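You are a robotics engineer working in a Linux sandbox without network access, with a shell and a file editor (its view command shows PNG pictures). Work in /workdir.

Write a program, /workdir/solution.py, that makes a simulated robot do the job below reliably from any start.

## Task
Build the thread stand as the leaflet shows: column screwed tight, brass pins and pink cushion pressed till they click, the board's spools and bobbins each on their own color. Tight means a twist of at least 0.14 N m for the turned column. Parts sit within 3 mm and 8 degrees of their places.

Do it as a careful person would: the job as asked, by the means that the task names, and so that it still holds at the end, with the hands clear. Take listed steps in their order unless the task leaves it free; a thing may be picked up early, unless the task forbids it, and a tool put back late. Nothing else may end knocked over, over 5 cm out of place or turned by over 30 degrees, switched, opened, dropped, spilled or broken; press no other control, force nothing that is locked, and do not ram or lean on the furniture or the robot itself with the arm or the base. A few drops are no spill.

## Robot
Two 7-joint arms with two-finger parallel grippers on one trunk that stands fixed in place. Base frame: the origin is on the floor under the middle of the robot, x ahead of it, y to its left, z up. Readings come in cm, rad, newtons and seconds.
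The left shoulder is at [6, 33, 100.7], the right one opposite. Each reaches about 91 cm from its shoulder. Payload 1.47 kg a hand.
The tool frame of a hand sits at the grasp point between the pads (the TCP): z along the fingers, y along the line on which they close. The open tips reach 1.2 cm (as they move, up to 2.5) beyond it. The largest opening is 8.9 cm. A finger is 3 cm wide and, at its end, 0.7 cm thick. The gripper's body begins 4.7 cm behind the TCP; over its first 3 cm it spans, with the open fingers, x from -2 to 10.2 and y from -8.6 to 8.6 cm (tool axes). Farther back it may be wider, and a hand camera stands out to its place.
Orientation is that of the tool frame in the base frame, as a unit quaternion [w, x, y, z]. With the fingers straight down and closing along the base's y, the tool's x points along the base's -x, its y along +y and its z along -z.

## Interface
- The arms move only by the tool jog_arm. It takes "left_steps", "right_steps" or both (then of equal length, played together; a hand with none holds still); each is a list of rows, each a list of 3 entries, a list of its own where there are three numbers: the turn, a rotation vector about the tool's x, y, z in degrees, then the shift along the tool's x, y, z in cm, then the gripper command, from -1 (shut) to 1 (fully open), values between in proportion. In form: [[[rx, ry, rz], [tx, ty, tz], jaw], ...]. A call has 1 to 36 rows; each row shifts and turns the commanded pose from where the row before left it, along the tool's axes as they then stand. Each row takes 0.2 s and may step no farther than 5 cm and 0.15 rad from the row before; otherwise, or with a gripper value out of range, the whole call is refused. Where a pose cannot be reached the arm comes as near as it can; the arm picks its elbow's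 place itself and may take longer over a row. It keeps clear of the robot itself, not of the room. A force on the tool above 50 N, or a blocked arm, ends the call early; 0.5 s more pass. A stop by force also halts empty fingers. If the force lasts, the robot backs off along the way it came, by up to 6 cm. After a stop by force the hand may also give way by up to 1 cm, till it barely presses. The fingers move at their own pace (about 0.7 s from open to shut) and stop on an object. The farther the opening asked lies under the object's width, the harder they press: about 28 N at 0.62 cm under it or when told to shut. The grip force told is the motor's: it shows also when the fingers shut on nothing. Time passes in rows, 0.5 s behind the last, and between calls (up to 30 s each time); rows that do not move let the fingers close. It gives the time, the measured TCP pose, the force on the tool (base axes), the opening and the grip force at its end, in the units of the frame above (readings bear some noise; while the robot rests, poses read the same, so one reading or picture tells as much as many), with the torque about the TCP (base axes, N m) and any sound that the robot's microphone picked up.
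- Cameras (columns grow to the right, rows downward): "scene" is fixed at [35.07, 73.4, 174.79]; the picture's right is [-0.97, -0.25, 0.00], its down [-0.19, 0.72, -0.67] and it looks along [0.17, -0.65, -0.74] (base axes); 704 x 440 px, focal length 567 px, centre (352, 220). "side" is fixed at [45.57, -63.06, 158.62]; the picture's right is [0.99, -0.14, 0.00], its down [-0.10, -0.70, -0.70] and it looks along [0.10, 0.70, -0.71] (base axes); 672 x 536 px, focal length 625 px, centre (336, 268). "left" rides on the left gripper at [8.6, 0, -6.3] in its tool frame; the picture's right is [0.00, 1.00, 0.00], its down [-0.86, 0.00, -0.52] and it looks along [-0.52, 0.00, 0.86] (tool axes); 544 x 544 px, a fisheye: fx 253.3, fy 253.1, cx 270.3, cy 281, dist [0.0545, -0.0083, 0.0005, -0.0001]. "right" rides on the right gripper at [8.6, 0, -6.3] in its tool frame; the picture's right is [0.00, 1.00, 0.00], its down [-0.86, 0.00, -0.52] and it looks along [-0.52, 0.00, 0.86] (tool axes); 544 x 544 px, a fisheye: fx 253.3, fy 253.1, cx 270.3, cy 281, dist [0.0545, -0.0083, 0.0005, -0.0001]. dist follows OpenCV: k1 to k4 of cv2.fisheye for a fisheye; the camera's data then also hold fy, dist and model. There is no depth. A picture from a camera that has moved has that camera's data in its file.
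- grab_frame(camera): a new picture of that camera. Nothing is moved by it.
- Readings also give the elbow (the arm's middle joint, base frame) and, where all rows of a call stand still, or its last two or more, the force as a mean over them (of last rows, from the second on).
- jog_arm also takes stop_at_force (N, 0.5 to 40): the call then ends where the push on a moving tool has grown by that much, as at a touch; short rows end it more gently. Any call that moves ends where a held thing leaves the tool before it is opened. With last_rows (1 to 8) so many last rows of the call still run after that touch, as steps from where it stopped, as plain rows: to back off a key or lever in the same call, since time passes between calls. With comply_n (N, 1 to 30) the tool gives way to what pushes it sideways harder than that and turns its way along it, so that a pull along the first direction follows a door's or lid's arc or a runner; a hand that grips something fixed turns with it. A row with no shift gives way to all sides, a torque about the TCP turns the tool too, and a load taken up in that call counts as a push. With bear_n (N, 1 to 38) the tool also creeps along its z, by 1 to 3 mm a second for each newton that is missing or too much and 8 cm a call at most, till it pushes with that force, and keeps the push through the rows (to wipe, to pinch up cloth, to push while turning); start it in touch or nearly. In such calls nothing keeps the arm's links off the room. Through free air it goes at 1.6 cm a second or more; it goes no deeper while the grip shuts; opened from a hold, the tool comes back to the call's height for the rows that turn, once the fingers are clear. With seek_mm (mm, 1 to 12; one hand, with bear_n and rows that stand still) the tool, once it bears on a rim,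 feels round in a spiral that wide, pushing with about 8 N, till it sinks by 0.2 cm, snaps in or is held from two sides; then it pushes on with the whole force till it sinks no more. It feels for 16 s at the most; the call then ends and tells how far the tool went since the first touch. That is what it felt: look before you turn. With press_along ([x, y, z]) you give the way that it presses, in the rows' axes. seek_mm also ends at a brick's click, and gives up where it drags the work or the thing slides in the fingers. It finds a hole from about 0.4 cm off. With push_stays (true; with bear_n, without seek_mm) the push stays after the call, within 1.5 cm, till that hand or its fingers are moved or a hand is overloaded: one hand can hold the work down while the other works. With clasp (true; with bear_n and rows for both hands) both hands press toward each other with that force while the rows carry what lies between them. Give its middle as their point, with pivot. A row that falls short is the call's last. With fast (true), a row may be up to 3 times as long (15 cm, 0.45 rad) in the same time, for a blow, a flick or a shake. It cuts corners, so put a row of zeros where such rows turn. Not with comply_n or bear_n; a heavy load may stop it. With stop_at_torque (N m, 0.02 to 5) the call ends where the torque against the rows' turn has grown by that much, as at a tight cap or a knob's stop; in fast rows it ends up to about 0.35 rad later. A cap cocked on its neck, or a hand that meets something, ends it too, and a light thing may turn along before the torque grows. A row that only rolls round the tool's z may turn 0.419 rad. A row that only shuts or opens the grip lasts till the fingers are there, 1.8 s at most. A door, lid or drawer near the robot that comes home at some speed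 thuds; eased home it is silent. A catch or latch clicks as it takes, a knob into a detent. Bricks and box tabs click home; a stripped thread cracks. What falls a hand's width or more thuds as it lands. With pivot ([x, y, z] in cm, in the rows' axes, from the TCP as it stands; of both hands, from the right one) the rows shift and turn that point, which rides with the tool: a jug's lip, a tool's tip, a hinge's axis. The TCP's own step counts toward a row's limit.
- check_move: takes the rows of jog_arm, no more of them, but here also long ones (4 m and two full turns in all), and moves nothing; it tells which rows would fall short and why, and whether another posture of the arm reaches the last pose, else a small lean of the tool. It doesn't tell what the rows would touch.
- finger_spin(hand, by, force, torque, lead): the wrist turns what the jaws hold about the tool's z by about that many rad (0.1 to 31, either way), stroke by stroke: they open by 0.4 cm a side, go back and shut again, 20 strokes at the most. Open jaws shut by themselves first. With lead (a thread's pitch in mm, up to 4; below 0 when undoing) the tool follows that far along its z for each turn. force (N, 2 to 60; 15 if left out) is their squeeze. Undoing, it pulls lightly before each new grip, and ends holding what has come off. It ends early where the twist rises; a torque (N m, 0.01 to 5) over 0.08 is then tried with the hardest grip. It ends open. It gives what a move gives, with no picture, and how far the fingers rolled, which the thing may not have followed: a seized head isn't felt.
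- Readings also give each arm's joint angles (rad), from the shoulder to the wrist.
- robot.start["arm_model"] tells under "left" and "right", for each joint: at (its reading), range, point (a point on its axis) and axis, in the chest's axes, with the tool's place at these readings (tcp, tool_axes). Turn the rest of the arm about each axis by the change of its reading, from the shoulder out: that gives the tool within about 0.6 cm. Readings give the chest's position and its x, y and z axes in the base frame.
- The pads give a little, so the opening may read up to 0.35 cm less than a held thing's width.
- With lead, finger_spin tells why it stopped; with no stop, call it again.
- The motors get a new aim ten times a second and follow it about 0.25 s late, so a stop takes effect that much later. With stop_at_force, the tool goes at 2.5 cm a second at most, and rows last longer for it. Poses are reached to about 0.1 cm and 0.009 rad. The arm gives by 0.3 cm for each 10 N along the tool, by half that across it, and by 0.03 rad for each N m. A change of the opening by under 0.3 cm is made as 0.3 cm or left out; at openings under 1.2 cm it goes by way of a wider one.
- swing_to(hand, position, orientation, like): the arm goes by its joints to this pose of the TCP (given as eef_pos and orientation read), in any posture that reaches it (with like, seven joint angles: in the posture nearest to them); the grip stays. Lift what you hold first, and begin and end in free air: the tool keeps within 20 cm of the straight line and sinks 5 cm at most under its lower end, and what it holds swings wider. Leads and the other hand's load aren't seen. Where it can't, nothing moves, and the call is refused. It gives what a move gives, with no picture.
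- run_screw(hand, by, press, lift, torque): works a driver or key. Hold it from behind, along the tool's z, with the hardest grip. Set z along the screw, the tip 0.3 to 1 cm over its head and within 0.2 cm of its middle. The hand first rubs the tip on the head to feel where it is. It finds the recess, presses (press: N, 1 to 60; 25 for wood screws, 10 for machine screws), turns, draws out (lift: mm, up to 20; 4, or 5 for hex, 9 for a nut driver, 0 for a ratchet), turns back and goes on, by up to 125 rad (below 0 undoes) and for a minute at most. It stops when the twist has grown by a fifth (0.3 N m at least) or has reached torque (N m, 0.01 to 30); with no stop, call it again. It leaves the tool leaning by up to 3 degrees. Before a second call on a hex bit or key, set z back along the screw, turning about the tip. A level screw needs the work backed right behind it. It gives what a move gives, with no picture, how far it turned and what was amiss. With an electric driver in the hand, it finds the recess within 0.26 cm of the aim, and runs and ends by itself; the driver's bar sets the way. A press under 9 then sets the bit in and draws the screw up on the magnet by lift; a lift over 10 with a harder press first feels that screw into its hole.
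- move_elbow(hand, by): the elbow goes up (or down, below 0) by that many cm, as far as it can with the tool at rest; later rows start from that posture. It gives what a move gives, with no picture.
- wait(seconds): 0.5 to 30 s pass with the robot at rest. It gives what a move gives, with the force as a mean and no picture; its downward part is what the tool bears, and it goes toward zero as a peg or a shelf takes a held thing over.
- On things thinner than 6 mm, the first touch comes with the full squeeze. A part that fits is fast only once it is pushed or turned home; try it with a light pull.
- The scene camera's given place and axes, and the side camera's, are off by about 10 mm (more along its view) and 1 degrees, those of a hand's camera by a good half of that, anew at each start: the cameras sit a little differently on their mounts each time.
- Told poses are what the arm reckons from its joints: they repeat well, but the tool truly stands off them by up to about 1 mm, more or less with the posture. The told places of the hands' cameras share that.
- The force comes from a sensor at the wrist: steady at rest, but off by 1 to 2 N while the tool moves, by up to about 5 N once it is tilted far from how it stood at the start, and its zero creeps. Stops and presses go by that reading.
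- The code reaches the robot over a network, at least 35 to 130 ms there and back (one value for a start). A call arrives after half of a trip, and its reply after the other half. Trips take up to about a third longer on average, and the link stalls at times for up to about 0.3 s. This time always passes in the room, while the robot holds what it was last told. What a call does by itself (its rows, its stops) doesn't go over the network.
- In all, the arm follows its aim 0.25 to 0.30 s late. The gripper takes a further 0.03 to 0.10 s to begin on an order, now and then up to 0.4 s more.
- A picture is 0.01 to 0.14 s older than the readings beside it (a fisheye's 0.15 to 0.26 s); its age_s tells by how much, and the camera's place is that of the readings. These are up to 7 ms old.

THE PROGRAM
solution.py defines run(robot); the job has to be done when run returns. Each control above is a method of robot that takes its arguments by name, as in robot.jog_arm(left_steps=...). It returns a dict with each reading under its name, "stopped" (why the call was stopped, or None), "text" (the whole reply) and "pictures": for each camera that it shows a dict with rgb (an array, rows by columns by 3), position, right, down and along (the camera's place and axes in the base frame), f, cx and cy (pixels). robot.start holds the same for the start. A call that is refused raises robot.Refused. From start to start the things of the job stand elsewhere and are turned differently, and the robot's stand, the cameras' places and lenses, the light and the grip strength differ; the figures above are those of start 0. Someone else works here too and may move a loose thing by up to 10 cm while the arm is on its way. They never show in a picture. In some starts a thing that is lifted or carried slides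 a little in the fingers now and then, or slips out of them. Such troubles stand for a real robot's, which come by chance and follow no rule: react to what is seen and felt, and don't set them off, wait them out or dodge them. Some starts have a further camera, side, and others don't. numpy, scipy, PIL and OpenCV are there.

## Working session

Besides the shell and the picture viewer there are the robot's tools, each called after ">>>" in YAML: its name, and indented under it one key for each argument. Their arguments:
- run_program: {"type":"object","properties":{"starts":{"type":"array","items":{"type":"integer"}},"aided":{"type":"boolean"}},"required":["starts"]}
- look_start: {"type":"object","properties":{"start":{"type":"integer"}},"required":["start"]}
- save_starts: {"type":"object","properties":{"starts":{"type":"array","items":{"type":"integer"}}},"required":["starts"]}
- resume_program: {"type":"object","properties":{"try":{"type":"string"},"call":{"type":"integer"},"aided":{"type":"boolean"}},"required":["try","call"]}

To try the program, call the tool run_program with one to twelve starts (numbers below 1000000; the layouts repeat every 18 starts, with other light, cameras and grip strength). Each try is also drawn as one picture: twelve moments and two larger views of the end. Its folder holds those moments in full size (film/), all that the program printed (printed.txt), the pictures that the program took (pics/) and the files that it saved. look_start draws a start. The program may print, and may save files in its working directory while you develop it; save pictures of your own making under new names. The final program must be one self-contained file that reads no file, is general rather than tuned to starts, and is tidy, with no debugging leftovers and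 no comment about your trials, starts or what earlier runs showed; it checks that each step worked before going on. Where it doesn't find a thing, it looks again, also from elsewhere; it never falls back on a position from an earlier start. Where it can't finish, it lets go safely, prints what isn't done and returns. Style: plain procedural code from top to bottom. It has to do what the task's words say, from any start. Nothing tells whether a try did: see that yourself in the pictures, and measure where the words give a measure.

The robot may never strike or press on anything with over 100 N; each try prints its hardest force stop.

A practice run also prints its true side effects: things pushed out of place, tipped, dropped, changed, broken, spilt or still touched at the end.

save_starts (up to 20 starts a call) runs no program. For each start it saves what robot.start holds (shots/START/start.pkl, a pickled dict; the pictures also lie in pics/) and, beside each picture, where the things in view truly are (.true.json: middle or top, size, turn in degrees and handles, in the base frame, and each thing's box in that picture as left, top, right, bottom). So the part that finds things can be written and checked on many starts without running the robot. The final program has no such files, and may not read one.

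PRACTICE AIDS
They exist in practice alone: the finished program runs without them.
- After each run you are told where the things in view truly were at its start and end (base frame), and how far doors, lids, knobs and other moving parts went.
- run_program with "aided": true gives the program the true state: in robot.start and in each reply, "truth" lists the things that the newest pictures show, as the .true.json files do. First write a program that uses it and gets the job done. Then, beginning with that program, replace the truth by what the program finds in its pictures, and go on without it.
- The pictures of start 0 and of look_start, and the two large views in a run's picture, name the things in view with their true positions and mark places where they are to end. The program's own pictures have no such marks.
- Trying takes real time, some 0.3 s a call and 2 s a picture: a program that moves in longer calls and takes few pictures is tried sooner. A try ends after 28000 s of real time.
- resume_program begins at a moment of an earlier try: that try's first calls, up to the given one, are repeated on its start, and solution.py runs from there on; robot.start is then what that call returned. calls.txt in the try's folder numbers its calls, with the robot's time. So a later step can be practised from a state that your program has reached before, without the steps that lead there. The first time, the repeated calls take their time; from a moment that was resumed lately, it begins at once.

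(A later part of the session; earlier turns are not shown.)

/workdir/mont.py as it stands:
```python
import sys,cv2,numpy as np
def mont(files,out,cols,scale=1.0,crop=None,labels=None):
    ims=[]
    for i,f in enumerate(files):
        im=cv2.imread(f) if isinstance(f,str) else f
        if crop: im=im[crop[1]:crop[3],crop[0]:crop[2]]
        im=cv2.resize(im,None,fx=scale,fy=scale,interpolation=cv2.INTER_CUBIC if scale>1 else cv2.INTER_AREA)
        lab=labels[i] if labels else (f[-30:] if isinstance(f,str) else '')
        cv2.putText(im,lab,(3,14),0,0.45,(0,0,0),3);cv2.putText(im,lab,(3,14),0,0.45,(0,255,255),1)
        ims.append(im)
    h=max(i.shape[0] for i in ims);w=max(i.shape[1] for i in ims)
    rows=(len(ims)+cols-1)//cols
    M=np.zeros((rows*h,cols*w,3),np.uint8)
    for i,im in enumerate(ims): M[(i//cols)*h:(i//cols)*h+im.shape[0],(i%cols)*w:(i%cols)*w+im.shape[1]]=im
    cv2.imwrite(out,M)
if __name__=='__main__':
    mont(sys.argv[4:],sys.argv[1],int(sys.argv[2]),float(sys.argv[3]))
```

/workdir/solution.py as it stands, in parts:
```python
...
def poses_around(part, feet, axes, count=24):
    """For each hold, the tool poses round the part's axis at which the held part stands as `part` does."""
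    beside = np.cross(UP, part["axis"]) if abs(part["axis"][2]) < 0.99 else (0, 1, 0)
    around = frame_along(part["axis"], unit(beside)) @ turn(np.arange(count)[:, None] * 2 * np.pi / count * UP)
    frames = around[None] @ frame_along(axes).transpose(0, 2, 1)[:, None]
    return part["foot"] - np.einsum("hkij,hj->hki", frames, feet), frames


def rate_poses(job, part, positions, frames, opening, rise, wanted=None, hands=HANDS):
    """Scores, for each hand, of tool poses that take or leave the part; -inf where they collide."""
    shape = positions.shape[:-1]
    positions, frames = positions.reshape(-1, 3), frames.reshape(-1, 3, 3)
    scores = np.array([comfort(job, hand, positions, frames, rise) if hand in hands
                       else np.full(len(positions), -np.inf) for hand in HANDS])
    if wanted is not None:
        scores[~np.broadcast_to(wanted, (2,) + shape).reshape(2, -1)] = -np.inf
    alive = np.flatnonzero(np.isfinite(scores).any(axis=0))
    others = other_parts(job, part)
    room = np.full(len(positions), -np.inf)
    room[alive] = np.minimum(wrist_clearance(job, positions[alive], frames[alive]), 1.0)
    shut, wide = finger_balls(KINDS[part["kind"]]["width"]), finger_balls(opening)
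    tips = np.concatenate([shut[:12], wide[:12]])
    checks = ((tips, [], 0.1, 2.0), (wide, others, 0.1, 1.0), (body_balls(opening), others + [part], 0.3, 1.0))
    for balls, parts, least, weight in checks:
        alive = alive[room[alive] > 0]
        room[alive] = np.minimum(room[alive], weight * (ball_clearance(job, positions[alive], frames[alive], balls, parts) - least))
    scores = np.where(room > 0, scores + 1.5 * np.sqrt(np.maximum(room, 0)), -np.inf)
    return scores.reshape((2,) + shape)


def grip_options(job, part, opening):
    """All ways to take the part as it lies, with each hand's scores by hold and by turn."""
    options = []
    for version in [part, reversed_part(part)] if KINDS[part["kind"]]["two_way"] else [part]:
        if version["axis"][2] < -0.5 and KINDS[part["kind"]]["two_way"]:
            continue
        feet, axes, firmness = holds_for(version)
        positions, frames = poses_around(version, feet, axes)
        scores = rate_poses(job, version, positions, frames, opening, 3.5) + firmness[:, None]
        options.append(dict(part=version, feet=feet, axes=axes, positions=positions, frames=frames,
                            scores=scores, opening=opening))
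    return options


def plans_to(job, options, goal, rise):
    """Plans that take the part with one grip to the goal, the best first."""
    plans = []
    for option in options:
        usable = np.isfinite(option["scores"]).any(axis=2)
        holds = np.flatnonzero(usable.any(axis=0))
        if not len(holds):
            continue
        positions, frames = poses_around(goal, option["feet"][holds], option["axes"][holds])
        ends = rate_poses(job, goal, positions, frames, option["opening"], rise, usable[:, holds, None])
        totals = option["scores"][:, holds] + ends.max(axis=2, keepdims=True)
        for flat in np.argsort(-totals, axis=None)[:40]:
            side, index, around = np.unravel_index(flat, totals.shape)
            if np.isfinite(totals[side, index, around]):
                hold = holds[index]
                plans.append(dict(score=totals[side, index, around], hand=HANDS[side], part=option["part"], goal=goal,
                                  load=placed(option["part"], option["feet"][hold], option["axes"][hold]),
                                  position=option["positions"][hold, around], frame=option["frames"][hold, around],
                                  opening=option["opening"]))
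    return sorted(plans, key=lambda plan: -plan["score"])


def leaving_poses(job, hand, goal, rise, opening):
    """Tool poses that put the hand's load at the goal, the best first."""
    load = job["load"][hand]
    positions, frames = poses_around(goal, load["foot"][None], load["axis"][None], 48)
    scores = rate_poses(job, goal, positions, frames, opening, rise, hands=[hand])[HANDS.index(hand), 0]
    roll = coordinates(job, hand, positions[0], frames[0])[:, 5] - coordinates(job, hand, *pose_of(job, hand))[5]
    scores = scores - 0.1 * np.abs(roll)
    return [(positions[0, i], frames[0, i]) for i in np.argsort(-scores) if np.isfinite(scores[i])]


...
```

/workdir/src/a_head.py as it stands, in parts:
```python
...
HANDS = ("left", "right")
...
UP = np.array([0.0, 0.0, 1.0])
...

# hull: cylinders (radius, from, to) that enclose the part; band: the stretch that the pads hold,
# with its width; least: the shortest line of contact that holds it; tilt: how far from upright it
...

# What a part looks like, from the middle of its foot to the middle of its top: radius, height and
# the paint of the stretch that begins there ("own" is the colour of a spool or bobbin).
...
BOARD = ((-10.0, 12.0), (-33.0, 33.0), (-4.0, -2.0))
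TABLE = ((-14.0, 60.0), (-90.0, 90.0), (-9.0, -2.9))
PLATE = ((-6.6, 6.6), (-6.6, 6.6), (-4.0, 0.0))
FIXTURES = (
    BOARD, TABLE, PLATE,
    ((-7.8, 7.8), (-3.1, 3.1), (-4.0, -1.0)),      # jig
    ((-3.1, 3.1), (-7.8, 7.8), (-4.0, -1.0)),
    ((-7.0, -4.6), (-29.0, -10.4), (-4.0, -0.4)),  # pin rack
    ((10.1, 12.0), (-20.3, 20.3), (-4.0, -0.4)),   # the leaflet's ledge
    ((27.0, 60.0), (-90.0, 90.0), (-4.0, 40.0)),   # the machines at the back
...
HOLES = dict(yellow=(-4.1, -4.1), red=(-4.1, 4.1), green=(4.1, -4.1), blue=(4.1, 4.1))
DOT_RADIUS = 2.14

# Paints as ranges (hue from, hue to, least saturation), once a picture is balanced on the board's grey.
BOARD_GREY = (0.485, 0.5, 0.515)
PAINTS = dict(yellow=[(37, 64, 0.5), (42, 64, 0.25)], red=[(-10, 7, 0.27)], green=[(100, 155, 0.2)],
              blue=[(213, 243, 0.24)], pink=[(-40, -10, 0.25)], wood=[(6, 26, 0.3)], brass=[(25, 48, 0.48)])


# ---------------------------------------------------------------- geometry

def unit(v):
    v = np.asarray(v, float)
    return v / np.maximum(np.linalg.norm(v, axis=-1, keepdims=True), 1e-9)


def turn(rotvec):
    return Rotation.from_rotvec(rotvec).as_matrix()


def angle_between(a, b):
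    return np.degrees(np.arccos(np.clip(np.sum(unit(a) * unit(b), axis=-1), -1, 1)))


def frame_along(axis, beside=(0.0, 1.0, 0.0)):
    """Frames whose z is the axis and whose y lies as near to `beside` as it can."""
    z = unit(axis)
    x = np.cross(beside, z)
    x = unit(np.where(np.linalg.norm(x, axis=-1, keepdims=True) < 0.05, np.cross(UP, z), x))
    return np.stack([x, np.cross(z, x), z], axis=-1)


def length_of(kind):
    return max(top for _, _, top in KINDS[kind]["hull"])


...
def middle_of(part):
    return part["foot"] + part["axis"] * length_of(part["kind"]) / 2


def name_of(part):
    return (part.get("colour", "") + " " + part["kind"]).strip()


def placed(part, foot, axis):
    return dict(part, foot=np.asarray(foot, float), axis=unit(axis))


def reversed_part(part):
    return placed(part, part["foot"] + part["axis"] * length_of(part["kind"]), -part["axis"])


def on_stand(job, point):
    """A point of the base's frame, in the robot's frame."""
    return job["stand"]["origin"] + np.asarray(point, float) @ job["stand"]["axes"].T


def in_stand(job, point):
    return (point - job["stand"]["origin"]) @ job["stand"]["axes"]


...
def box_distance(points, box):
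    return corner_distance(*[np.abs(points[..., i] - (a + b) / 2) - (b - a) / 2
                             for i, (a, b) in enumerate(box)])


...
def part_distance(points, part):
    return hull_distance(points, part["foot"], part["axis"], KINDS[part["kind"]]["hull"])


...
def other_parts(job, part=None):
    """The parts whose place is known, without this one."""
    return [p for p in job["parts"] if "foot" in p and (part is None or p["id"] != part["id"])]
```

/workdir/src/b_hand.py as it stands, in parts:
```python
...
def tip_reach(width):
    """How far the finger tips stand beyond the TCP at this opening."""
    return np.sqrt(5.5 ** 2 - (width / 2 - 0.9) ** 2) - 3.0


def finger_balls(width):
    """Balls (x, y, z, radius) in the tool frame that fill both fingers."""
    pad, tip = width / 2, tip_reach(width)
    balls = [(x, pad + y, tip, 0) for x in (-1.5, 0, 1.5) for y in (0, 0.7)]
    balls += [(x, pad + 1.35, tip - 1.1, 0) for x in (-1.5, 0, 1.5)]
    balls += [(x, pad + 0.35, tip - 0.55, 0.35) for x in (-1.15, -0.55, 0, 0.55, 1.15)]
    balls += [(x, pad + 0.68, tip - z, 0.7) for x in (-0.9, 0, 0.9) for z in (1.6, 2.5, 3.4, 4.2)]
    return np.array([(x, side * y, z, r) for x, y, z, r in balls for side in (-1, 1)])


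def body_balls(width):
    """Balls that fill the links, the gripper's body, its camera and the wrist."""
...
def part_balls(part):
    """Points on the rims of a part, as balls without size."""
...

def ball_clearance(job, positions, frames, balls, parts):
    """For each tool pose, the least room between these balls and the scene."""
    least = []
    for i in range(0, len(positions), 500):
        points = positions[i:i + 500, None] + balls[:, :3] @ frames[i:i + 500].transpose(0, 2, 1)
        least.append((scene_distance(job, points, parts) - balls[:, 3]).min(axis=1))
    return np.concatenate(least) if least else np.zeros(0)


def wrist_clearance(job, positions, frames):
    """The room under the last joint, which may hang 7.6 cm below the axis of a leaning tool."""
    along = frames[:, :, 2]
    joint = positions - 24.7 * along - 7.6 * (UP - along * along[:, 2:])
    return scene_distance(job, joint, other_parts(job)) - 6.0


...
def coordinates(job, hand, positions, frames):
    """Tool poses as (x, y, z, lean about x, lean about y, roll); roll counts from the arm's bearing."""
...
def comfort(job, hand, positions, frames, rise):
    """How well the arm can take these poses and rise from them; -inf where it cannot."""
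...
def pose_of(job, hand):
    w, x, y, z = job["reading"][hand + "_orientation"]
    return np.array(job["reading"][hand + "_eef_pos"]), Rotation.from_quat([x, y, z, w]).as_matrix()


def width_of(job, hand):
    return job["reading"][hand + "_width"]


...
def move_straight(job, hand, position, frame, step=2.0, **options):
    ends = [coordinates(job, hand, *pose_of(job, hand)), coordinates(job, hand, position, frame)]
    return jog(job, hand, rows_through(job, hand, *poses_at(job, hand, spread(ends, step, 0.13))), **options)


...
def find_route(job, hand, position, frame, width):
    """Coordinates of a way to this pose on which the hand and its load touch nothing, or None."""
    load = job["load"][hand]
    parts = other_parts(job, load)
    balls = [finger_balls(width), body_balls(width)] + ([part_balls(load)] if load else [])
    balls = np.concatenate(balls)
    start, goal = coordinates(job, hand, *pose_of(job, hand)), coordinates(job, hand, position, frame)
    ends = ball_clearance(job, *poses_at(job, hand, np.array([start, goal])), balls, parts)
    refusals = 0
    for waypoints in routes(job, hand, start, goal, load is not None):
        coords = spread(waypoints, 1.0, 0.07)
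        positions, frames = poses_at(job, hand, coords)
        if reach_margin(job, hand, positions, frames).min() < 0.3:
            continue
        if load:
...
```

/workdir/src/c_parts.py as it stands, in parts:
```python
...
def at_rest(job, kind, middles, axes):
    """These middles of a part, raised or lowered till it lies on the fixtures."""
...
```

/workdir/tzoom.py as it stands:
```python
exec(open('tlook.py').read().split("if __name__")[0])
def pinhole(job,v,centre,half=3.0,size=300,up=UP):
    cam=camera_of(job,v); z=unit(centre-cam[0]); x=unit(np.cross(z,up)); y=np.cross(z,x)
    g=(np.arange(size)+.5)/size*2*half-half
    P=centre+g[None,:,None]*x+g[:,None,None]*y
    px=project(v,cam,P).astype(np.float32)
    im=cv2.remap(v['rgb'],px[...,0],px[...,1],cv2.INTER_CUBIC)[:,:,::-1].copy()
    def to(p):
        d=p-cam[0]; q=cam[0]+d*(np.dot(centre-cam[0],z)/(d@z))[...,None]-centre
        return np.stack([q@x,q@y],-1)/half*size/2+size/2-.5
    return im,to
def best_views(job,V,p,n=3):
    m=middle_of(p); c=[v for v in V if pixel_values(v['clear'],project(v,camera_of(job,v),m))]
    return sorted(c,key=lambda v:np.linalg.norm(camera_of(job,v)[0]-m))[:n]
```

```bash
cd /workdir; python - <<'E'
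s=open('src/a_head.py').read()
a=s.index("# hull: cylinders"); b=s.index("# What a part looks like")
s=s[:a]+'''# hull: cylinders (radius, from, to) that enclose the part; bands: the stretches that the pads may
# hold, as (from, to, width, least length of contact); two_way: either end may be the foot.
KINDS = {
    "column": dict(hull=[(1.48, 0, 1.9), (1.29, 0, 8.55), (0.38, 8.5, 10.2)], two_way=False,
                   bands=[(3.95, 8.5, 2.55, 2.0), (0.0, 1.6, 2.92, 1.3), (8.55, 10.2, 0.74, 1.2)]),
    "pin": dict(hull=[(0.25, 0, 7.6)], two_way=True, bands=[(3.2, 7.6, 0.5, 1.8)]),
    "spool": dict(hull=[(1.6, 0, 4.0)], two_way=True, bands=[(0.0, 4.0, 3.15, 1.4)]),
    "bobbin": dict(hull=[(1.0, 0, 1.2)], two_way=True, bands=[(0.0, 1.2, 2.0, 0.7)]),
    "collar": dict(hull=[(2.8, 0, 1.6)], two_way=False, bands=[(0.3, 1.6, 5.55, 0.7)]),
    "cushion": dict(hull=[(1.8, 0, 4.1), (2.35, 0.6, 3.8)], two_way=False, bands=[(1.2, 3.2, 4.65, 1.2)]),
}

'''+s[b:]
s=s.replace('''FIXTURES = (
    BOARD, TABLE, PLATE,''','''RACK = ((-7.0, -4.6), (-29.0, -10.4), (-4.0, -0.4))
FIXTURES = (
    BOARD, TABLE, PLATE, RACK,''').replace('''    ((-7.0, -4.6), (-29.0, -10.4), (-4.0, -0.4)),  # pin rack\n''','')
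open('src/a_head.py','w').write(s)
s=open('src/b_hand.py').read()
a=s.index("    balls = [(x, pad + y, tip, 0)"); b=s.index("    return np.array([(x, side * y, z, r) for x, y, z, r in balls")
s=s[:a]+'''    balls = [(x, pad + y, tip, 0) for x in (-1.5, 0, 1.5) for y in (0, 0.7)]
    balls += [(x, pad + 0.35, tip - z, 0.35) for x in (-1.15, -0.55, 0, 0.55, 1.15) for z in (0.5, 1.2)]
    balls += [(x, pad + 0.48, tip - z, 0.48) for x in (-1.05, 0, 1.05) for z in (2.0, 2.7, 3.4)]
    balls += [(x, pad + 0.7, tip - 4.3, 0.7) for x in (-0.9, 0, 0.9)]
'''+s[b:]
open('src/b_hand.py','w').write(s)
E
cat > src/d_plan.py <<'E'


# ---------------------------------------------------------------- choosing grips

@functools.cache
def holds_for(kind, band):
    """The ways to hold a part by a band: its foot and axis in the tool frame, and how firm each is.

    A hold is set by the slant of the fingers against the axis, by the height of their lowest
    corner over the foot, and by how far their farthest corner goes past the axis.
    """
    low, high, width, least = band
    heights = 0.22 + np.arange(-30, 40) * np.clip((high - low) / 7, 0.16, 0.5)
    pasts = (0.16, 0.45, 0.75, 1.05, 1.3, 1.5, 1.9, 2.4)
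    slant, height, past = (g.ravel() for g in np.meshgrid(np.radians(np.arange(-165, 181, 15)), heights, pasts))
    sin, cos, tip = np.sin(slant), np.cos(slant), tip_reach(width)
    axes = np.c_[sin, 0 * sin, -cos]
    across = np.c_[cos, 0 * sin, sin] * np.where(sin < -1e-6, -1, 1)[:, None]
    feet = tip * UP - (height + 1.5 * np.abs(sin))[:, None] * axes - (past - 1.5 * np.abs(cos))[:, None] * across
    line = feet[:, None] + np.linspace(low, high, 41)[:, None] * axes[:, None]
    inside = np.minimum(tip - line[..., 2], 1.5 - np.abs(line[..., 0]))
    touching = (inside > 0.1) & (line[..., 2] > tip - 3.7)
    contact = touching.mean(axis=1) * (high - low)
    inside = (inside * touching).sum(axis=1) / np.maximum(touching.sum(axis=1), 1)
    aside = np.abs((line[..., 0] * touching).sum(axis=1)) / np.maximum(touching.sum(axis=1), 1)
    good = (contact >= least) & (inside >= min(0.38, width * 0.27))
    pad = np.array([(x, width / 2, tip - z) for x in np.linspace(-1.5, 1.5, 5) for z in np.linspace(0, 5, 8)])
    for wider in [cylinder for cylinder in KINDS[kind]["hull"] if cylinder[0] > width / 2 + 0.1]:
        for i in np.flatnonzero(good):
            offset = pad - feet[i]
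            along = offset @ axes[i]
            beside = np.linalg.norm(offset - along[:, None] * axes[i], axis=1) > wider[0] + 0.05
            good[i] = (beside | (along < wider[1] - 0.15) | (along > wider[2] + 0.15)).all()
    firmness = np.minimum(contact / least, 1.5) + 0.9 * np.minimum(inside, 0.9) - 0.3 * aside
    return feet[good], axes[good], firmness[good] - 0.8 * (band != KINDS[kind]["bands"][0])


def poses_around(part, feet, axes, count=24):
    """For each hold, the tool poses round the part's axis at which the held part stands as `part` does."""
    beside = np.cross(UP, part["axis"]) if abs(part["axis"][2]) < 0.99 else (0, 1, 0)
    around = frame_along(part["axis"], unit(beside)) @ turn(np.arange(count)[:, None] * 2 * np.pi / count * UP)
    frames = around[None] @ frame_along(axes).transpose(0, 2, 1)[:, None]
    return part["foot"] - np.einsum("hkij,hj->hki", frames, feet), frames


def rate_poses(job, part, positions, frames, width, opening, rise, wanted=True):
    """Scores, for each hand, of tool poses that take or leave the part; -inf where they collide."""
    shape = positions.shape[:-1]
    positions, frames = positions.reshape(-1, 3), frames.reshape(-1, 3, 3)
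    wanted = np.broadcast_to(wanted, (2,) + shape).reshape(2, -1) & (frames[:, 2, 2] < -0.3)
    scores = np.full(wanted.shape, -np.inf)
    for hand, row, chosen in zip(HANDS, scores, wanted):
        if chosen.any():
            row[chosen] = comfort(job, hand, positions[chosen], frames[chosen], rise)
    alive = np.flatnonzero(np.isfinite(scores).any(axis=0))
    others = other_parts(job, part)
    room = np.full(len(positions), -np.inf)
    room[alive] = np.minimum(wrist_clearance(job, positions[alive], frames[alive]), 1.0)
    shut, wide = finger_balls(width), finger_balls(opening)
    tips = np.concatenate([shut[:12], wide[:12]])
    checks = ((tips, [], 0.1, 2.0), (wide, others, 0.1, 1.0), (body_balls(opening), others + [part], 0.3, 1.0))
    for balls, parts, least, weight in checks:
        alive = alive[room[alive] > 0]
        room[alive] = np.minimum(room[alive], weight * (ball_clearance(job, positions[alive], frames[alive], balls, parts) - least))
    scores = np.where(room > 0, scores + 1.5 * np.sqrt(np.maximum(room, 0)), -np.inf)
    return scores.reshape((2,) + shape)


def grip_options(job, part, play):
    """All ways to take the part as it lies, with each hand's scores by hold and by turn."""
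    options = []
    either = KINDS[part["kind"]]["two_way"] and abs(part["axis"][2]) < 0.6
    for version, band in itertools.product([part, reversed_part(part)][:1 + either], KINDS[part["kind"]]["bands"]):
        feet, axes, firmness = holds_for(part["kind"], band)
        positions, frames = poses_around(version, feet, axes)
        scores = rate_poses(job, version, positions, frames, band[2], band[2] + play, 3.5) + firmness[:, None]
        options.append(dict(part=version, feet=feet, axes=axes, positions=positions, frames=frames,
                            scores=scores, width=band[2], opening=band[2] + play))
    return options


def plans_to(job, options, goal, rise):
    """Plans that take the part with one grip to the goal, the best first."""
    plans = []
    for option in options:
        usable = np.isfinite(option["scores"]).any(axis=2)
        holds = np.flatnonzero(usable.any(axis=0))
        if not len(holds):
            continue
        positions, frames = poses_around(goal, option["feet"][holds], option["axes"][holds])
        ends = rate_poses(job, goal, positions, frames, option["width"], option["width"] + RELEASE_PLAY, rise,
                          usable[:, holds, None])
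        totals = option["scores"][:, holds] + ends.max(axis=2, keepdims=True)
        for flat in np.argsort(-totals, axis=None)[:40]:
            side, index, around = np.unravel_index(flat, totals.shape)
            if np.isfinite(totals[side, index, around]):
                hold = holds[index]
                load = dict(placed(option["part"], option["feet"][hold], option["axes"][hold]), width=option["width"])
                plans.append(dict(score=totals[side, index, around], hand=HANDS[side], part=option["part"], load=load,
                                  position=option["positions"][hold, around], frame=option["frames"][hold, around],
                                  opening=option["opening"], goal=goal))
    return sorted(plans, key=lambda plan: -plan["score"])


def leaving_poses(job, hand, goal, rise):
    """Tool poses that put the hand's load at the goal, the best first."""
    load = job["load"][hand]
    positions, frames = poses_around(goal, load["foot"][None], load["axis"][None], 48)
    side = HANDS.index(hand)
    scores = rate_poses(job, goal, positions, frames, load["width"], load["width"] + RELEASE_PLAY, rise,
                        np.arange(2)[:, None, None] == side)[side, 0]
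    roll = coordinates(job, hand, positions[0], frames[0])[:, 5] - present(job, hand)[5]
    scores = scores - 0.1 * np.abs(roll)
    return [(positions[0, i], frames[0, i]) for i in np.argsort(-scores) if np.isfinite(scores[i])]


def resting_places(job, part, near):
    """Poses on the free board where the part may wait for another grip, the handiest first."""
    kind, others = part["kind"], other_parts(job, part)
    x, y = np.meshgrid(np.arange(-6, 7, 1.5), np.arange(-30, 30.1, 1.5))
    spots = on_stand(job, np.stack([x, y, 0 * x - 1], axis=-1).reshape(-1, 3))
    axes = [] if kind in ("pin", "column") else [UP]
    if kind not in ("collar", "cushion"):
        axes += [np.array([-np.cos(angle), np.sin(angle), 0]) for angle in np.radians((0, 45, -45, 90, -90))]
    found = []
    for rank, axis in enumerate(axes):
        middles = at_rest(job, kind, spots, np.tile(axis, (len(spots), 1)))
        rims = part_balls(dict(kind=kind, axis=axis, foot=-length_of(kind) / 2 * axis))[:, :3]
        local = in_stand(job, middles[:, None] + rims)
        room = np.minimum.reduce([box_distance(local, box) for box in FIXTURES[2:]]
                                 + [part_distance(middles[:, None] + rims, other) for other in others]).min(axis=1)
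        inland = (local[..., 0].min(axis=1) > BOARD[0][0] + 0.5) & (np.abs(local[..., 1]).max(axis=1) < BOARD[1][1] - 1)
        cost = np.where(inland & (room > 1), 0.1 * np.linalg.norm(middles - near, axis=1) - np.minimum(room, 3.5), np.inf)
        for _ in range(2):
            best = cost.argmin()
            if np.isfinite(cost[best]):
                found.append((cost[best] + 0.3 * rank, placed(part, middles[best] - axis * length_of(kind) / 2, axis)))
            cost[np.linalg.norm(middles - middles[best], axis=1) < 8] = np.inf
    return [pose for _, pose in sorted(found, key=lambda entry: entry[0])]


def direct_plans(job, part, options, seat):
    """Plans that bring the part to its seat, or to where it can slide the rest of the way down its pin."""
    plans = []
    for gap in seat["gaps"]:
        found = plans_to(job, options, placed(part, seat["foot"] + gap * UP, UP), seat["entry"] + 0.8 - gap)
        plans += [dict(plan, score=plan["score"] - 0.6 * gap, final=True) for plan in found]
        if plans and max(plan["score"] for plan in plans) > GOOD_PLAN:
            break
    return sorted(plans, key=lambda plan: -plan["score"])


def plans_for(job, part, seat):
    """Plans for the part's next move: to its seat, or else to a place that allows a better grip."""
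    plans, choices = [], []
    for play in (1.3, 0.75):
        choices.append(grip_options(job, part, play))
        plans += [dict(plan, score=plan["score"] + 0.6 * (play - 1.3)) for plan in direct_plans(job, part, choices[-1], seat)]
        if plans and max(plan["score"] for plan in plans) > GOOD_PLAN:
            break
    for rest in resting_places(job, part, middle_of(part)):
        if plans and max(plan["score"] for plan in plans) > FAIR_PLAN:
            break
        first = next(filter(None, (plans_to(job, options, rest, 2.0) for options in choices)), [])
        second = direct_plans(job, rest, grip_options(job, rest, 1.3), seat) if first else []
        plans += [dict(plan, score=min(plan["score"], second[0]["score"] if second else 0) - 0.5, final=False) for plan in first]
    return sorted(plans, key=lambda plan: -plan["score"])
E
python - <<'E'
s=open('/workdir/src/a_head.py').read()
s=s.replace("DOT_RADIUS = 2.14\n",'''DOT_RADIUS = 2.14

# Where each kind ends: the height of its foot over the base, how much higher it first meets its
# hole or peg, and how far above its place it may be let go.
SEATS = dict(column=(0.0, 1.3, (0.3,)), pin=(-1.2, 1.2, (0,)), spool=(0.0, 6.4, (0, 0.8, 1.6)),
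             bobbin=(4.0, 2.4, (0, 0.6, 1.1)), collar=(8.5, 1.7, (0, 0.5)), cushion=(9.0, 1.25, (0,)))
RELEASE_PLAY = 0.8
GOOD_PLAN, FAIR_PLAN = 3.8, 2.6
''')
open('/workdir/src/a_head.py','w').write(s)
s=open('/workdir/src/b_hand.py').read()
s=s.replace('''def width_of(job, hand):''','''def present(job, hand):
    """The hand's coordinates; the last joint tells on which side a roll near a half turn lies."""
    coords = coordinates(job, hand, *pose_of(job, hand))
    wound = job["reading"][hand + "_joint angles"][6] * (1 if hand == "left" else -1)
    coords[5] += 2 * np.pi * np.round((wound - coords[5]) / (2 * np.pi))
    return coords


def width_of(job, hand):''')
s=s.replace("start, goal = coordinates(job, hand, *pose_of(job, hand)), coordinates","start, goal = present(job, hand), coordinates").replace("ends = [coordinates(job, hand, *pose_of(job, hand)), coordinates","ends = [present(job, hand), coordinates")
open('/workdir/src/b_hand.py','w').write(s)
E
cat > tplan.py <<'E'
import json,glob,pickle,sys,time
exec(''.join(open('src/'+f+'.py').read() for f in ('a_head','b_hand','c_look','c_parts','d_plan','x_truth')))
np.set_printoptions(precision=1,suppress=True)
def seat_for(job,kind,where):
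    z,e,g=SEATS[kind]; return dict(foot=on_stand(job,(*where,z)),entry=e,gaps=g)
def show(pl): return 'NONE' if not pl else '%s %s score %.2f w %.2f+%.1f slant %d lean %d gap %.1f'%('final' if pl[0]['final'] else 'RELAY',pl[0]['hand'],pl[0]['score'],pl[0]['load']['width'],pl[0]['opening']-pl[0]['load']['width'],np.degrees(np.arctan2(pl[0]['load']['axis'][0],-pl[0]['load']['axis'][2])),angle_between(pl[0]['frame'][:,2],-UP),pl[0]['goal']['foot'][2]-88.9)
if __name__=='__main__':
  for s in map(int,sys.argv[1:]):
    job=pickle.load(open(f'v/job{s}.pkl','rb')); P=job['parts']; pins=sorted([p for p in P if p['kind']=='pin'],key=lambda p:-p['foot'][1])
    seq=[(p,(0,0)) for p in P if p['kind']=='column']+[(p,HOLES[c]) for p,c in zip(pins,('blue','green','red','yellow'))]
    for k in('spool','bobbin'): seq+=[(p,HOLES[p['colour']]) for p in P if p['kind']==k]
    seq+=[(p,(0,0)) for k in('collar','cushion') for p in P if p['kind']==k]
    for p,g in seq:
        seat=seat_for(job,p['kind'],g)
        for i in range(3):
            t=time.time(); pl=plans_for(job,p,seat)
            print(s,name_of(p).ljust(14),in_stand(job,middle_of(p)),'tilt %3d'%angle_between(p['axis'],UP),'%.0fs'%(time.time()-t),show(pl),'<<<<' if not pl or pl[0]['score']<3.3 or not pl[0]['final'] or i else '')
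            if not pl or pl[0]['final']: break
            p.update(foot=pl[0]['goal']['foot'],axis=pl[0]['goal']['axis'])
        p.update(foot=seat['foot'],axis=UP)
E
export OMP_NUM_THREADS=1 OPENBLAS_NUM_THREADS=1; time (python tplan.py 0 1 2 3 4 5 6 7 8 > v/o1.txt &  python tplan.py 9 10 12 13 14 15 16 17 > v/o2.txt; wait); cat v/o1.txt v/o2.txt | grep -E '<<<<'; head -15 v/o1.txt
```

```text
0 column         [-10.6 -10.   -0.9] tilt 102 1s final left score 3.24 w 2.55+1.3 slant 59 lean 42 gap 0.3 <<<<
0 yellow bobbin  [14.  23.3 -2.1] tilt  89 0s NONE <<<<
1 column         [  3.2 -16.2  -0.7] tilt  90 0s RELAY right score 3.12 w 2.55+1.3 slant -90 lean 0 gap -0.5 <<<<
1 column         [  3.  -16.5  -0.5] tilt  90 0s final right score 3.62 w 2.55+1.3 slant -59 lean 30 gap 0.3 <<<<
1 green spool    [14.7 30.9 -1.5] tilt  89 0s RELAY left score 3.42 w 3.15+1.3 slant -45 lean 45 gap -2.0 <<<<
1 green spool    [ 6. 30.  0.] tilt   0 0s final right score 5.44 w 3.15+1.3 slant 45 lean 45 gap 0.0 <<<<
2 column         [ -2.2 -32.2  -0.6] tilt  91 0s RELAY right score 3.13 w 2.55+1.3 slant -90 lean 1 gap -0.5 <<<<
2 column         [  3.  -27.   -0.5] tilt  90 0s final right score 3.63 w 2.55+1.3 slant -59 lean 30 gap 0.3 <<<<
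3 column         [ 3.4 17.3 -0.6] tilt  91 0s final left score 2.85 w 2.55+0.8 slant -59 lean 31 gap 0.3 <<<<
3 green spool    [-0.8 36.6 -1.4] tilt  89 1s RELAY left score 3.72 w 3.15+1.3 slant 59 lean 29 gap -2.0 <<<<
3 green spool    [-1.5 30.   0. ] tilt   0 0s final right score 5.48 w 3.15+1.3 slant 45 lean 45 gap 0.0 <<<<
4 column         [ -2.7 -20.7  -0.7] tilt  90 0s RELAY right score 3.11 w 2.92+1.3 slant -90 lean 15 gap -0.5 <<<<
4 column         [  3.  -21.   -0.5] tilt  90 0s final right score 3.61 w 2.55+1.3 slant -59 lean 30 gap 0.3 <<<<
5 column         [ -1.3 -28.5  -0.6] tilt  91 0s final right score 2.74 w 2.55+0.8 slant -59 lean 31 gap 0.3 <<<<
5 yellow bobbin  [-11.7  18.3  -2.1] tilt  89 1s RELAY left score 2.18 w 2.00+1.3 slant -90 lean 0 gap -1.0 <<<<
5 yellow bobbin  [-6. 27. -1.] tilt  90 0s final left score 2.68 w 2.00+1.3 slant -29 lean 60 gap 4.6 <<<<
6 column         [ -1.9 -20.5  -0.6] tilt  91 0s RELAY right score 2.87 w 2.92+1.3 slant -90 lean 15 gap -0.6 <<<<
6 column         [  1.5 -16.5  -0.6] tilt  90 0s final right score 3.37 w 2.55+1.3 slant 59 lean 30 gap 0.3 <<<<
6 blue bobbin    [-11.2  30.9  -2.4] tilt   0 0s final left score 3.20 w 2.00+1.3 slant -14 lean 15 gap 4.6 <<<<
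8 column         [  6.3 -14.2  -0.8] tilt  92 0s RELAY right score 3.18 w 2.55+1.3 slant -90 lean 2 gap -0.5 <<<<
8 column         [  3.  -21.   -0.5] tilt  90 0s final left score 3.68 w 2.55+1.3 slant -59 lean 30 gap 0.3 <<<<
10 column         [ 7.9 11.9 -0.5] tilt  91 0s RELAY left score 3.14 w 2.55+1.3 slant -90 lean 15 gap -0.5 <<<<
10 column         [-1.5 30.  -0.5] tilt  90 0s final left score 3.64 w 2.55+1.3 slant -59 lean 30 gap 0.3 <<<<
10 blue bobbin    [-11.2  29.4  -2. ] tilt  89 1s final left score 2.34 w 2.00+1.3 slant -29 lean 59 gap 4.6 <<<<
12 column         [ -2.5 -28.3  -0.6] tilt  91 0s final right score 2.76 w 0.74+1.3 slant 59 lean 31 gap 0.3 <<<<
13 column         [ -2.2 -14.5  -0.6] tilt  90 0s RELAY right score 2.73 w 2.92+1.3 slant -90 lean 0 gap -0.6 <<<<
13 column         [  1.5 -16.5  -0.6] tilt  90 0s final left score 3.23 w 2.55+1.3 slant -59 lean 30 gap 0.3 <<<<
13 green spool    [16.  24.9 -1.4] tilt  89 0s RELAY left score 3.44 w 3.15+1.3 slant -59 lean 29 gap -0.4 <<<<
13 green spool    [ 4.5 19.5 -0.4] tilt  90 0s final right score 3.94 w 3.15+1.3 slant -29 lean 60 gap 0.0 <<<<
14 column         [  0.8 -10.5  -0.7] tilt  91 0s RELAY right score 3.02 w 2.55+1.3 slant 90 lean 15 gap -0.5 <<<<
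14 column         [  3.  -21.   -0.5] tilt  90 0s final right score 3.52 w 2.55+1.3 slant -59 lean 30 gap 0.3 <<<<
15 column         [  9.5 -36.   -1.6] tilt  91 0s RELAY right score 3.12 w 2.55+1.3 slant 90 lean 1 gap -0.6 <<<<
15 column         [  1.5 -25.5  -0.6] tilt  90 0s final right score 3.62 w 2.55+1.3 slant 59 lean 30 gap 0.3 <<<<
15 yellow bobbin  [13.8 25.8 -2.4] tilt   0 0s NONE <<<<
16 column         [ -2.6 -14.1  -0.6] tilt  91 0s RELAY right score -0.50 w 2.92+1.3 slant -105 lean 20 gap -0.6 <<<<
16 column         [ -1.5 -15.   -0.6] tilt  90 0s RELAY right score 3.07 w 2.55+1.3 slant -90 lean 15 gap -0.5 <<<<
16 column         [  3.  -15.   -0.5] tilt  90 0s final right score 3.57 w 2.55+1.3 slant -59 lean 30 gap 0.3 <<<<
16 green bobbin   [ 9.7 24.1 -1.6] tilt   0 0s RELAY left score 3.18 w 2.00+1.3 slant 0 lean 0 gap -2.0 <<<<
16 green bobbin   [ 6.  22.5 -1.4] tilt   0 0s final left score 3.68 w 2.00+1.3 slant 29 lean 29 gap 4.6 <<<<
16 yellow bobbin  [ 8.5 28.4 -1.6] tilt   0 0s RELAY left score 3.62 w 2.00+1.3 slant 0 lean 0 gap -2.0 <<<<
16 yellow bobbin  [ 6.  28.5 -1.4] tilt   0 0s final left score 4.12 w 2.00+1.3 slant 14 lean 14 gap 4.6 <<<<
17 red bobbin     [-11.6 -13.3  -1.9] tilt  89 0s final left score 2.70 w 2.00+1.3 slant -29 lean 59 gap 4.6 <<<<
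0 column         [-10.6 -10.   -0.9] tilt 102 1s final left score 3.24 w 2.55+1.3 slant 59 lean 42 gap 0.3 <<<<
0 pin            [ -5.8 -12.4   1.8] tilt   0 1s final left score 6.67 w 0.50+1.3 slant 0 lean 0 gap -1.2 
0 pin            [ -5.8 -17.2   1.8] tilt   0 1s final right score 6.80 w 0.50+1.3 slant 0 lean 0 gap -1.2 
0 pin            [ -5.8 -22.    1.8] tilt   0 1s final right score 6.78 w 0.50+1.3 slant 0 lean 0 gap -1.2 
0 pin            [ -5.9 -26.8   1.8] tilt   0 1s final right score 6.81 w 0.50+1.3 slant 0 lean 0 gap -1.2 
0 green spool    [ 6. 21. -0.] tilt   0 0s final right score 6.26 w 3.15+1.3 slant 29 lean 30 gap 0.0 
0 red spool      [-2.6 37.  -1.5] tilt  89 0s final left score 4.18 w 3.15+1.3 slant 59 lean 30 gap 0.0 
0 blue spool     [-5.2 25.4 -0. ] tilt   0 0s final left score 6.77 w 3.15+1.3 slant 0 lean 0 gap 0.0 
0 yellow spool   [-5.4 17.7  0.1] tilt   0 0s final left score 6.75 w 3.15+1.3 slant 0 lean 0 gap 0.0 
0 green bobbin   [13.3 28.8 -2.4] tilt   0 0s final left score 3.82 w 2.00+1.3 slant 14 lean 14 gap 4.6 
0 red bobbin     [ -1.8 -14.4  -1.3] tilt   0 0s final right score 4.76 w 2.00+1.3 slant 0 lean 0 gap 4.0 
0 blue bobbin    [ 0.3 11.4 -1.4] tilt   0 0s final left score 4.61 w 2.00+1.3 slant 0 lean 0 gap 4.0 
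0 yellow bobbin  [14.  23.3 -2.1] tilt  89 0s NONE <<<<
0 collar         [  2.9 -27.2  -1.1] tilt   0 0s final right score 6.31 w 5.55+1.3 slant 0 lean 0 gap 8.5 
0 cushion        [ 11.  -27.1   0.1] tilt   0 0s final right score 5.87 w 4.65+1.3 slant 0 lean 0 gap 9.0 
real	0m51.601s
user	1m34.248s
sys	0m0.622s
```

```bash
cd /workdir; cat > t.py <<'E'
exec(open('tplan.py').read().split("if __name__")[0])
np.set_printoptions(precision=2)
for s,nm in((15,'yellow bobbin'),(0,'yellow bobbin')):
    job=pickle.load(open(f'v/job{s}.pkl','rb')); p=[p for p in job['parts'] if name_of(p)==nm][0]
    job['parts']=[q for q in job['parts'] if q['kind']!='spool' and q['kind']!='bobbin']
    print(s,in_stand(job,p['foot']),p['axis'])
    for ver in (p,reversed_part(p)):
        feet,axes,f=holds_for('bobbin',KINDS['bobbin']['bands'][0]); P,F=poses_around(ver,feet,axes); P=P.reshape(-1,3);F=F.reshape(-1,3,3)
        c=np.isfinite(comfort(job,'left',P,F,3.5)); P=P[c];F=F[c]
        w=wrist_clearance(job,P,F); t=ball_clearance(job,P,F,np.r_[finger_balls(2)[:12],finger_balls(2.75)[:12]],[]); g=ball_clearance(job,P,F,finger_balls(2.75),[]); b=ball_clearance(job,P,F,body_balls(2.75),[])
        print(len(feet),c.sum(),(w>0).sum(),(t>.1).sum(),(g>.1).sum(),(b>.3).sum())
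        m=np.minimum.reduce([w,t-.1,g-.1,b-.3])
        for i in np.argsort(-m)[:4]: print('  ',F[i][:,2],F[i][:,1],'%.2f %.2f %.2f %.2f'%(w[i],t[i],g[i],b[i]))
E
python t.py; python tfind.py 0 15 | grep "yellow bob"; python - <<'E'
import cv2,pickle,glob
from mont import mont
ims=[]
for s in (0,15):
    d=pickle.load(open(glob.glob(f'/workdir/runs/01[67]_start{s}/shots.pkl')[0],'rb'))
    for i in (6,7): ims.append(cv2.resize(d['shots'][i]['rgb'][0:220,100:440,::-1],None,fx=2,fy=2,interpolation=cv2.INTER_CUBIC))
mont(ims,'/workdir/v/a.png',2)
E
```

```text
15 [13.77 25.83 -3.04] [-0. -0.  1.]
2161 9932 9065 9 9 1931
   [ 0.48 -0.13 -0.87] [-0.26 -0.97 -0.  ] 15.58 0.08 0.09 1.57
   [ 0.5   0.   -0.87] [ 0. -1. -0.] 15.58 0.08 0.09 0.69
   [ 0.25 -0.07 -0.97] [-0.26 -0.97 -0.  ] 11.38 0.08 0.09 0.56
   [ 0.43 -0.25 -0.87] [-0.5  -0.87 -0.  ] 15.59 0.08 0.09 0.87
2161 9930 9042 8 8 1902
   [ 0.25 -0.07 -0.97] [-0.26 -0.97 -0.  ] 11.37 0.06 0.08 0.55
   [ 0.5   0.   -0.87] [ 0. -1. -0.] 15.53 0.02 0.04 0.67
   [ 0.48 -0.13 -0.87] [-0.26 -0.97 -0.  ] 15.53 0.02 0.04 1.56
   [ 0.35 -0.35 -0.87] [-0.71 -0.71 -0.  ] 15.89 0.02 0.04 0.31
0 [13.39 23.26 -2.08] [ 1.   -0.02  0.  ]
2161 3312 2587 8 0 171
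   [ 0.71 -0.01 -0.71] [-0.02 -1.    0.  ] 9.37 -0.23 -0.21 0.17
   [ 0.71 -0.01 -0.71] [-0.02 -1.    0.  ] 9.37 -0.23 -0.21 0.02
   [ 0.71 -0.01 -0.71] [-0.02 -1.    0.  ] 9.37 -0.23 -0.21 -0.13
   [ 0.25 -0.25 -0.93] [-0.02 -0.97  0.26] 13.24 -0.42 -0.42 -0.25
2161 3310 2588 9 0 175
   [ 0.71 -0.01 -0.71] [-0.02 -1.    0.  ] 9.37 -0.23 -0.21 0.16
   [ 0.71 -0.01 -0.71] [-0.02 -1.    0.  ] 9.37 -0.23 -0.21 0.32
   [ 0.71 -0.01 -0.71] [-0.02 -1.    0.  ] 9.37 -0.23 -0.21 0.01
   [ 0.87 -0.02 -0.5 ] [-0.02 -1.    0.  ] 2.65 0.07 0.03 -0.10
0 yellow bobbin  [-0.07 -0.06 -0.08] tilt  90.0/ 90.0 cover 0.40 match 0.43 1.5s 
15 yellow bobbin  [ 0.04 -0.02 -0.14] tilt   0.0/  0.0 cover 0.76 match 0.49 1.3s 
```

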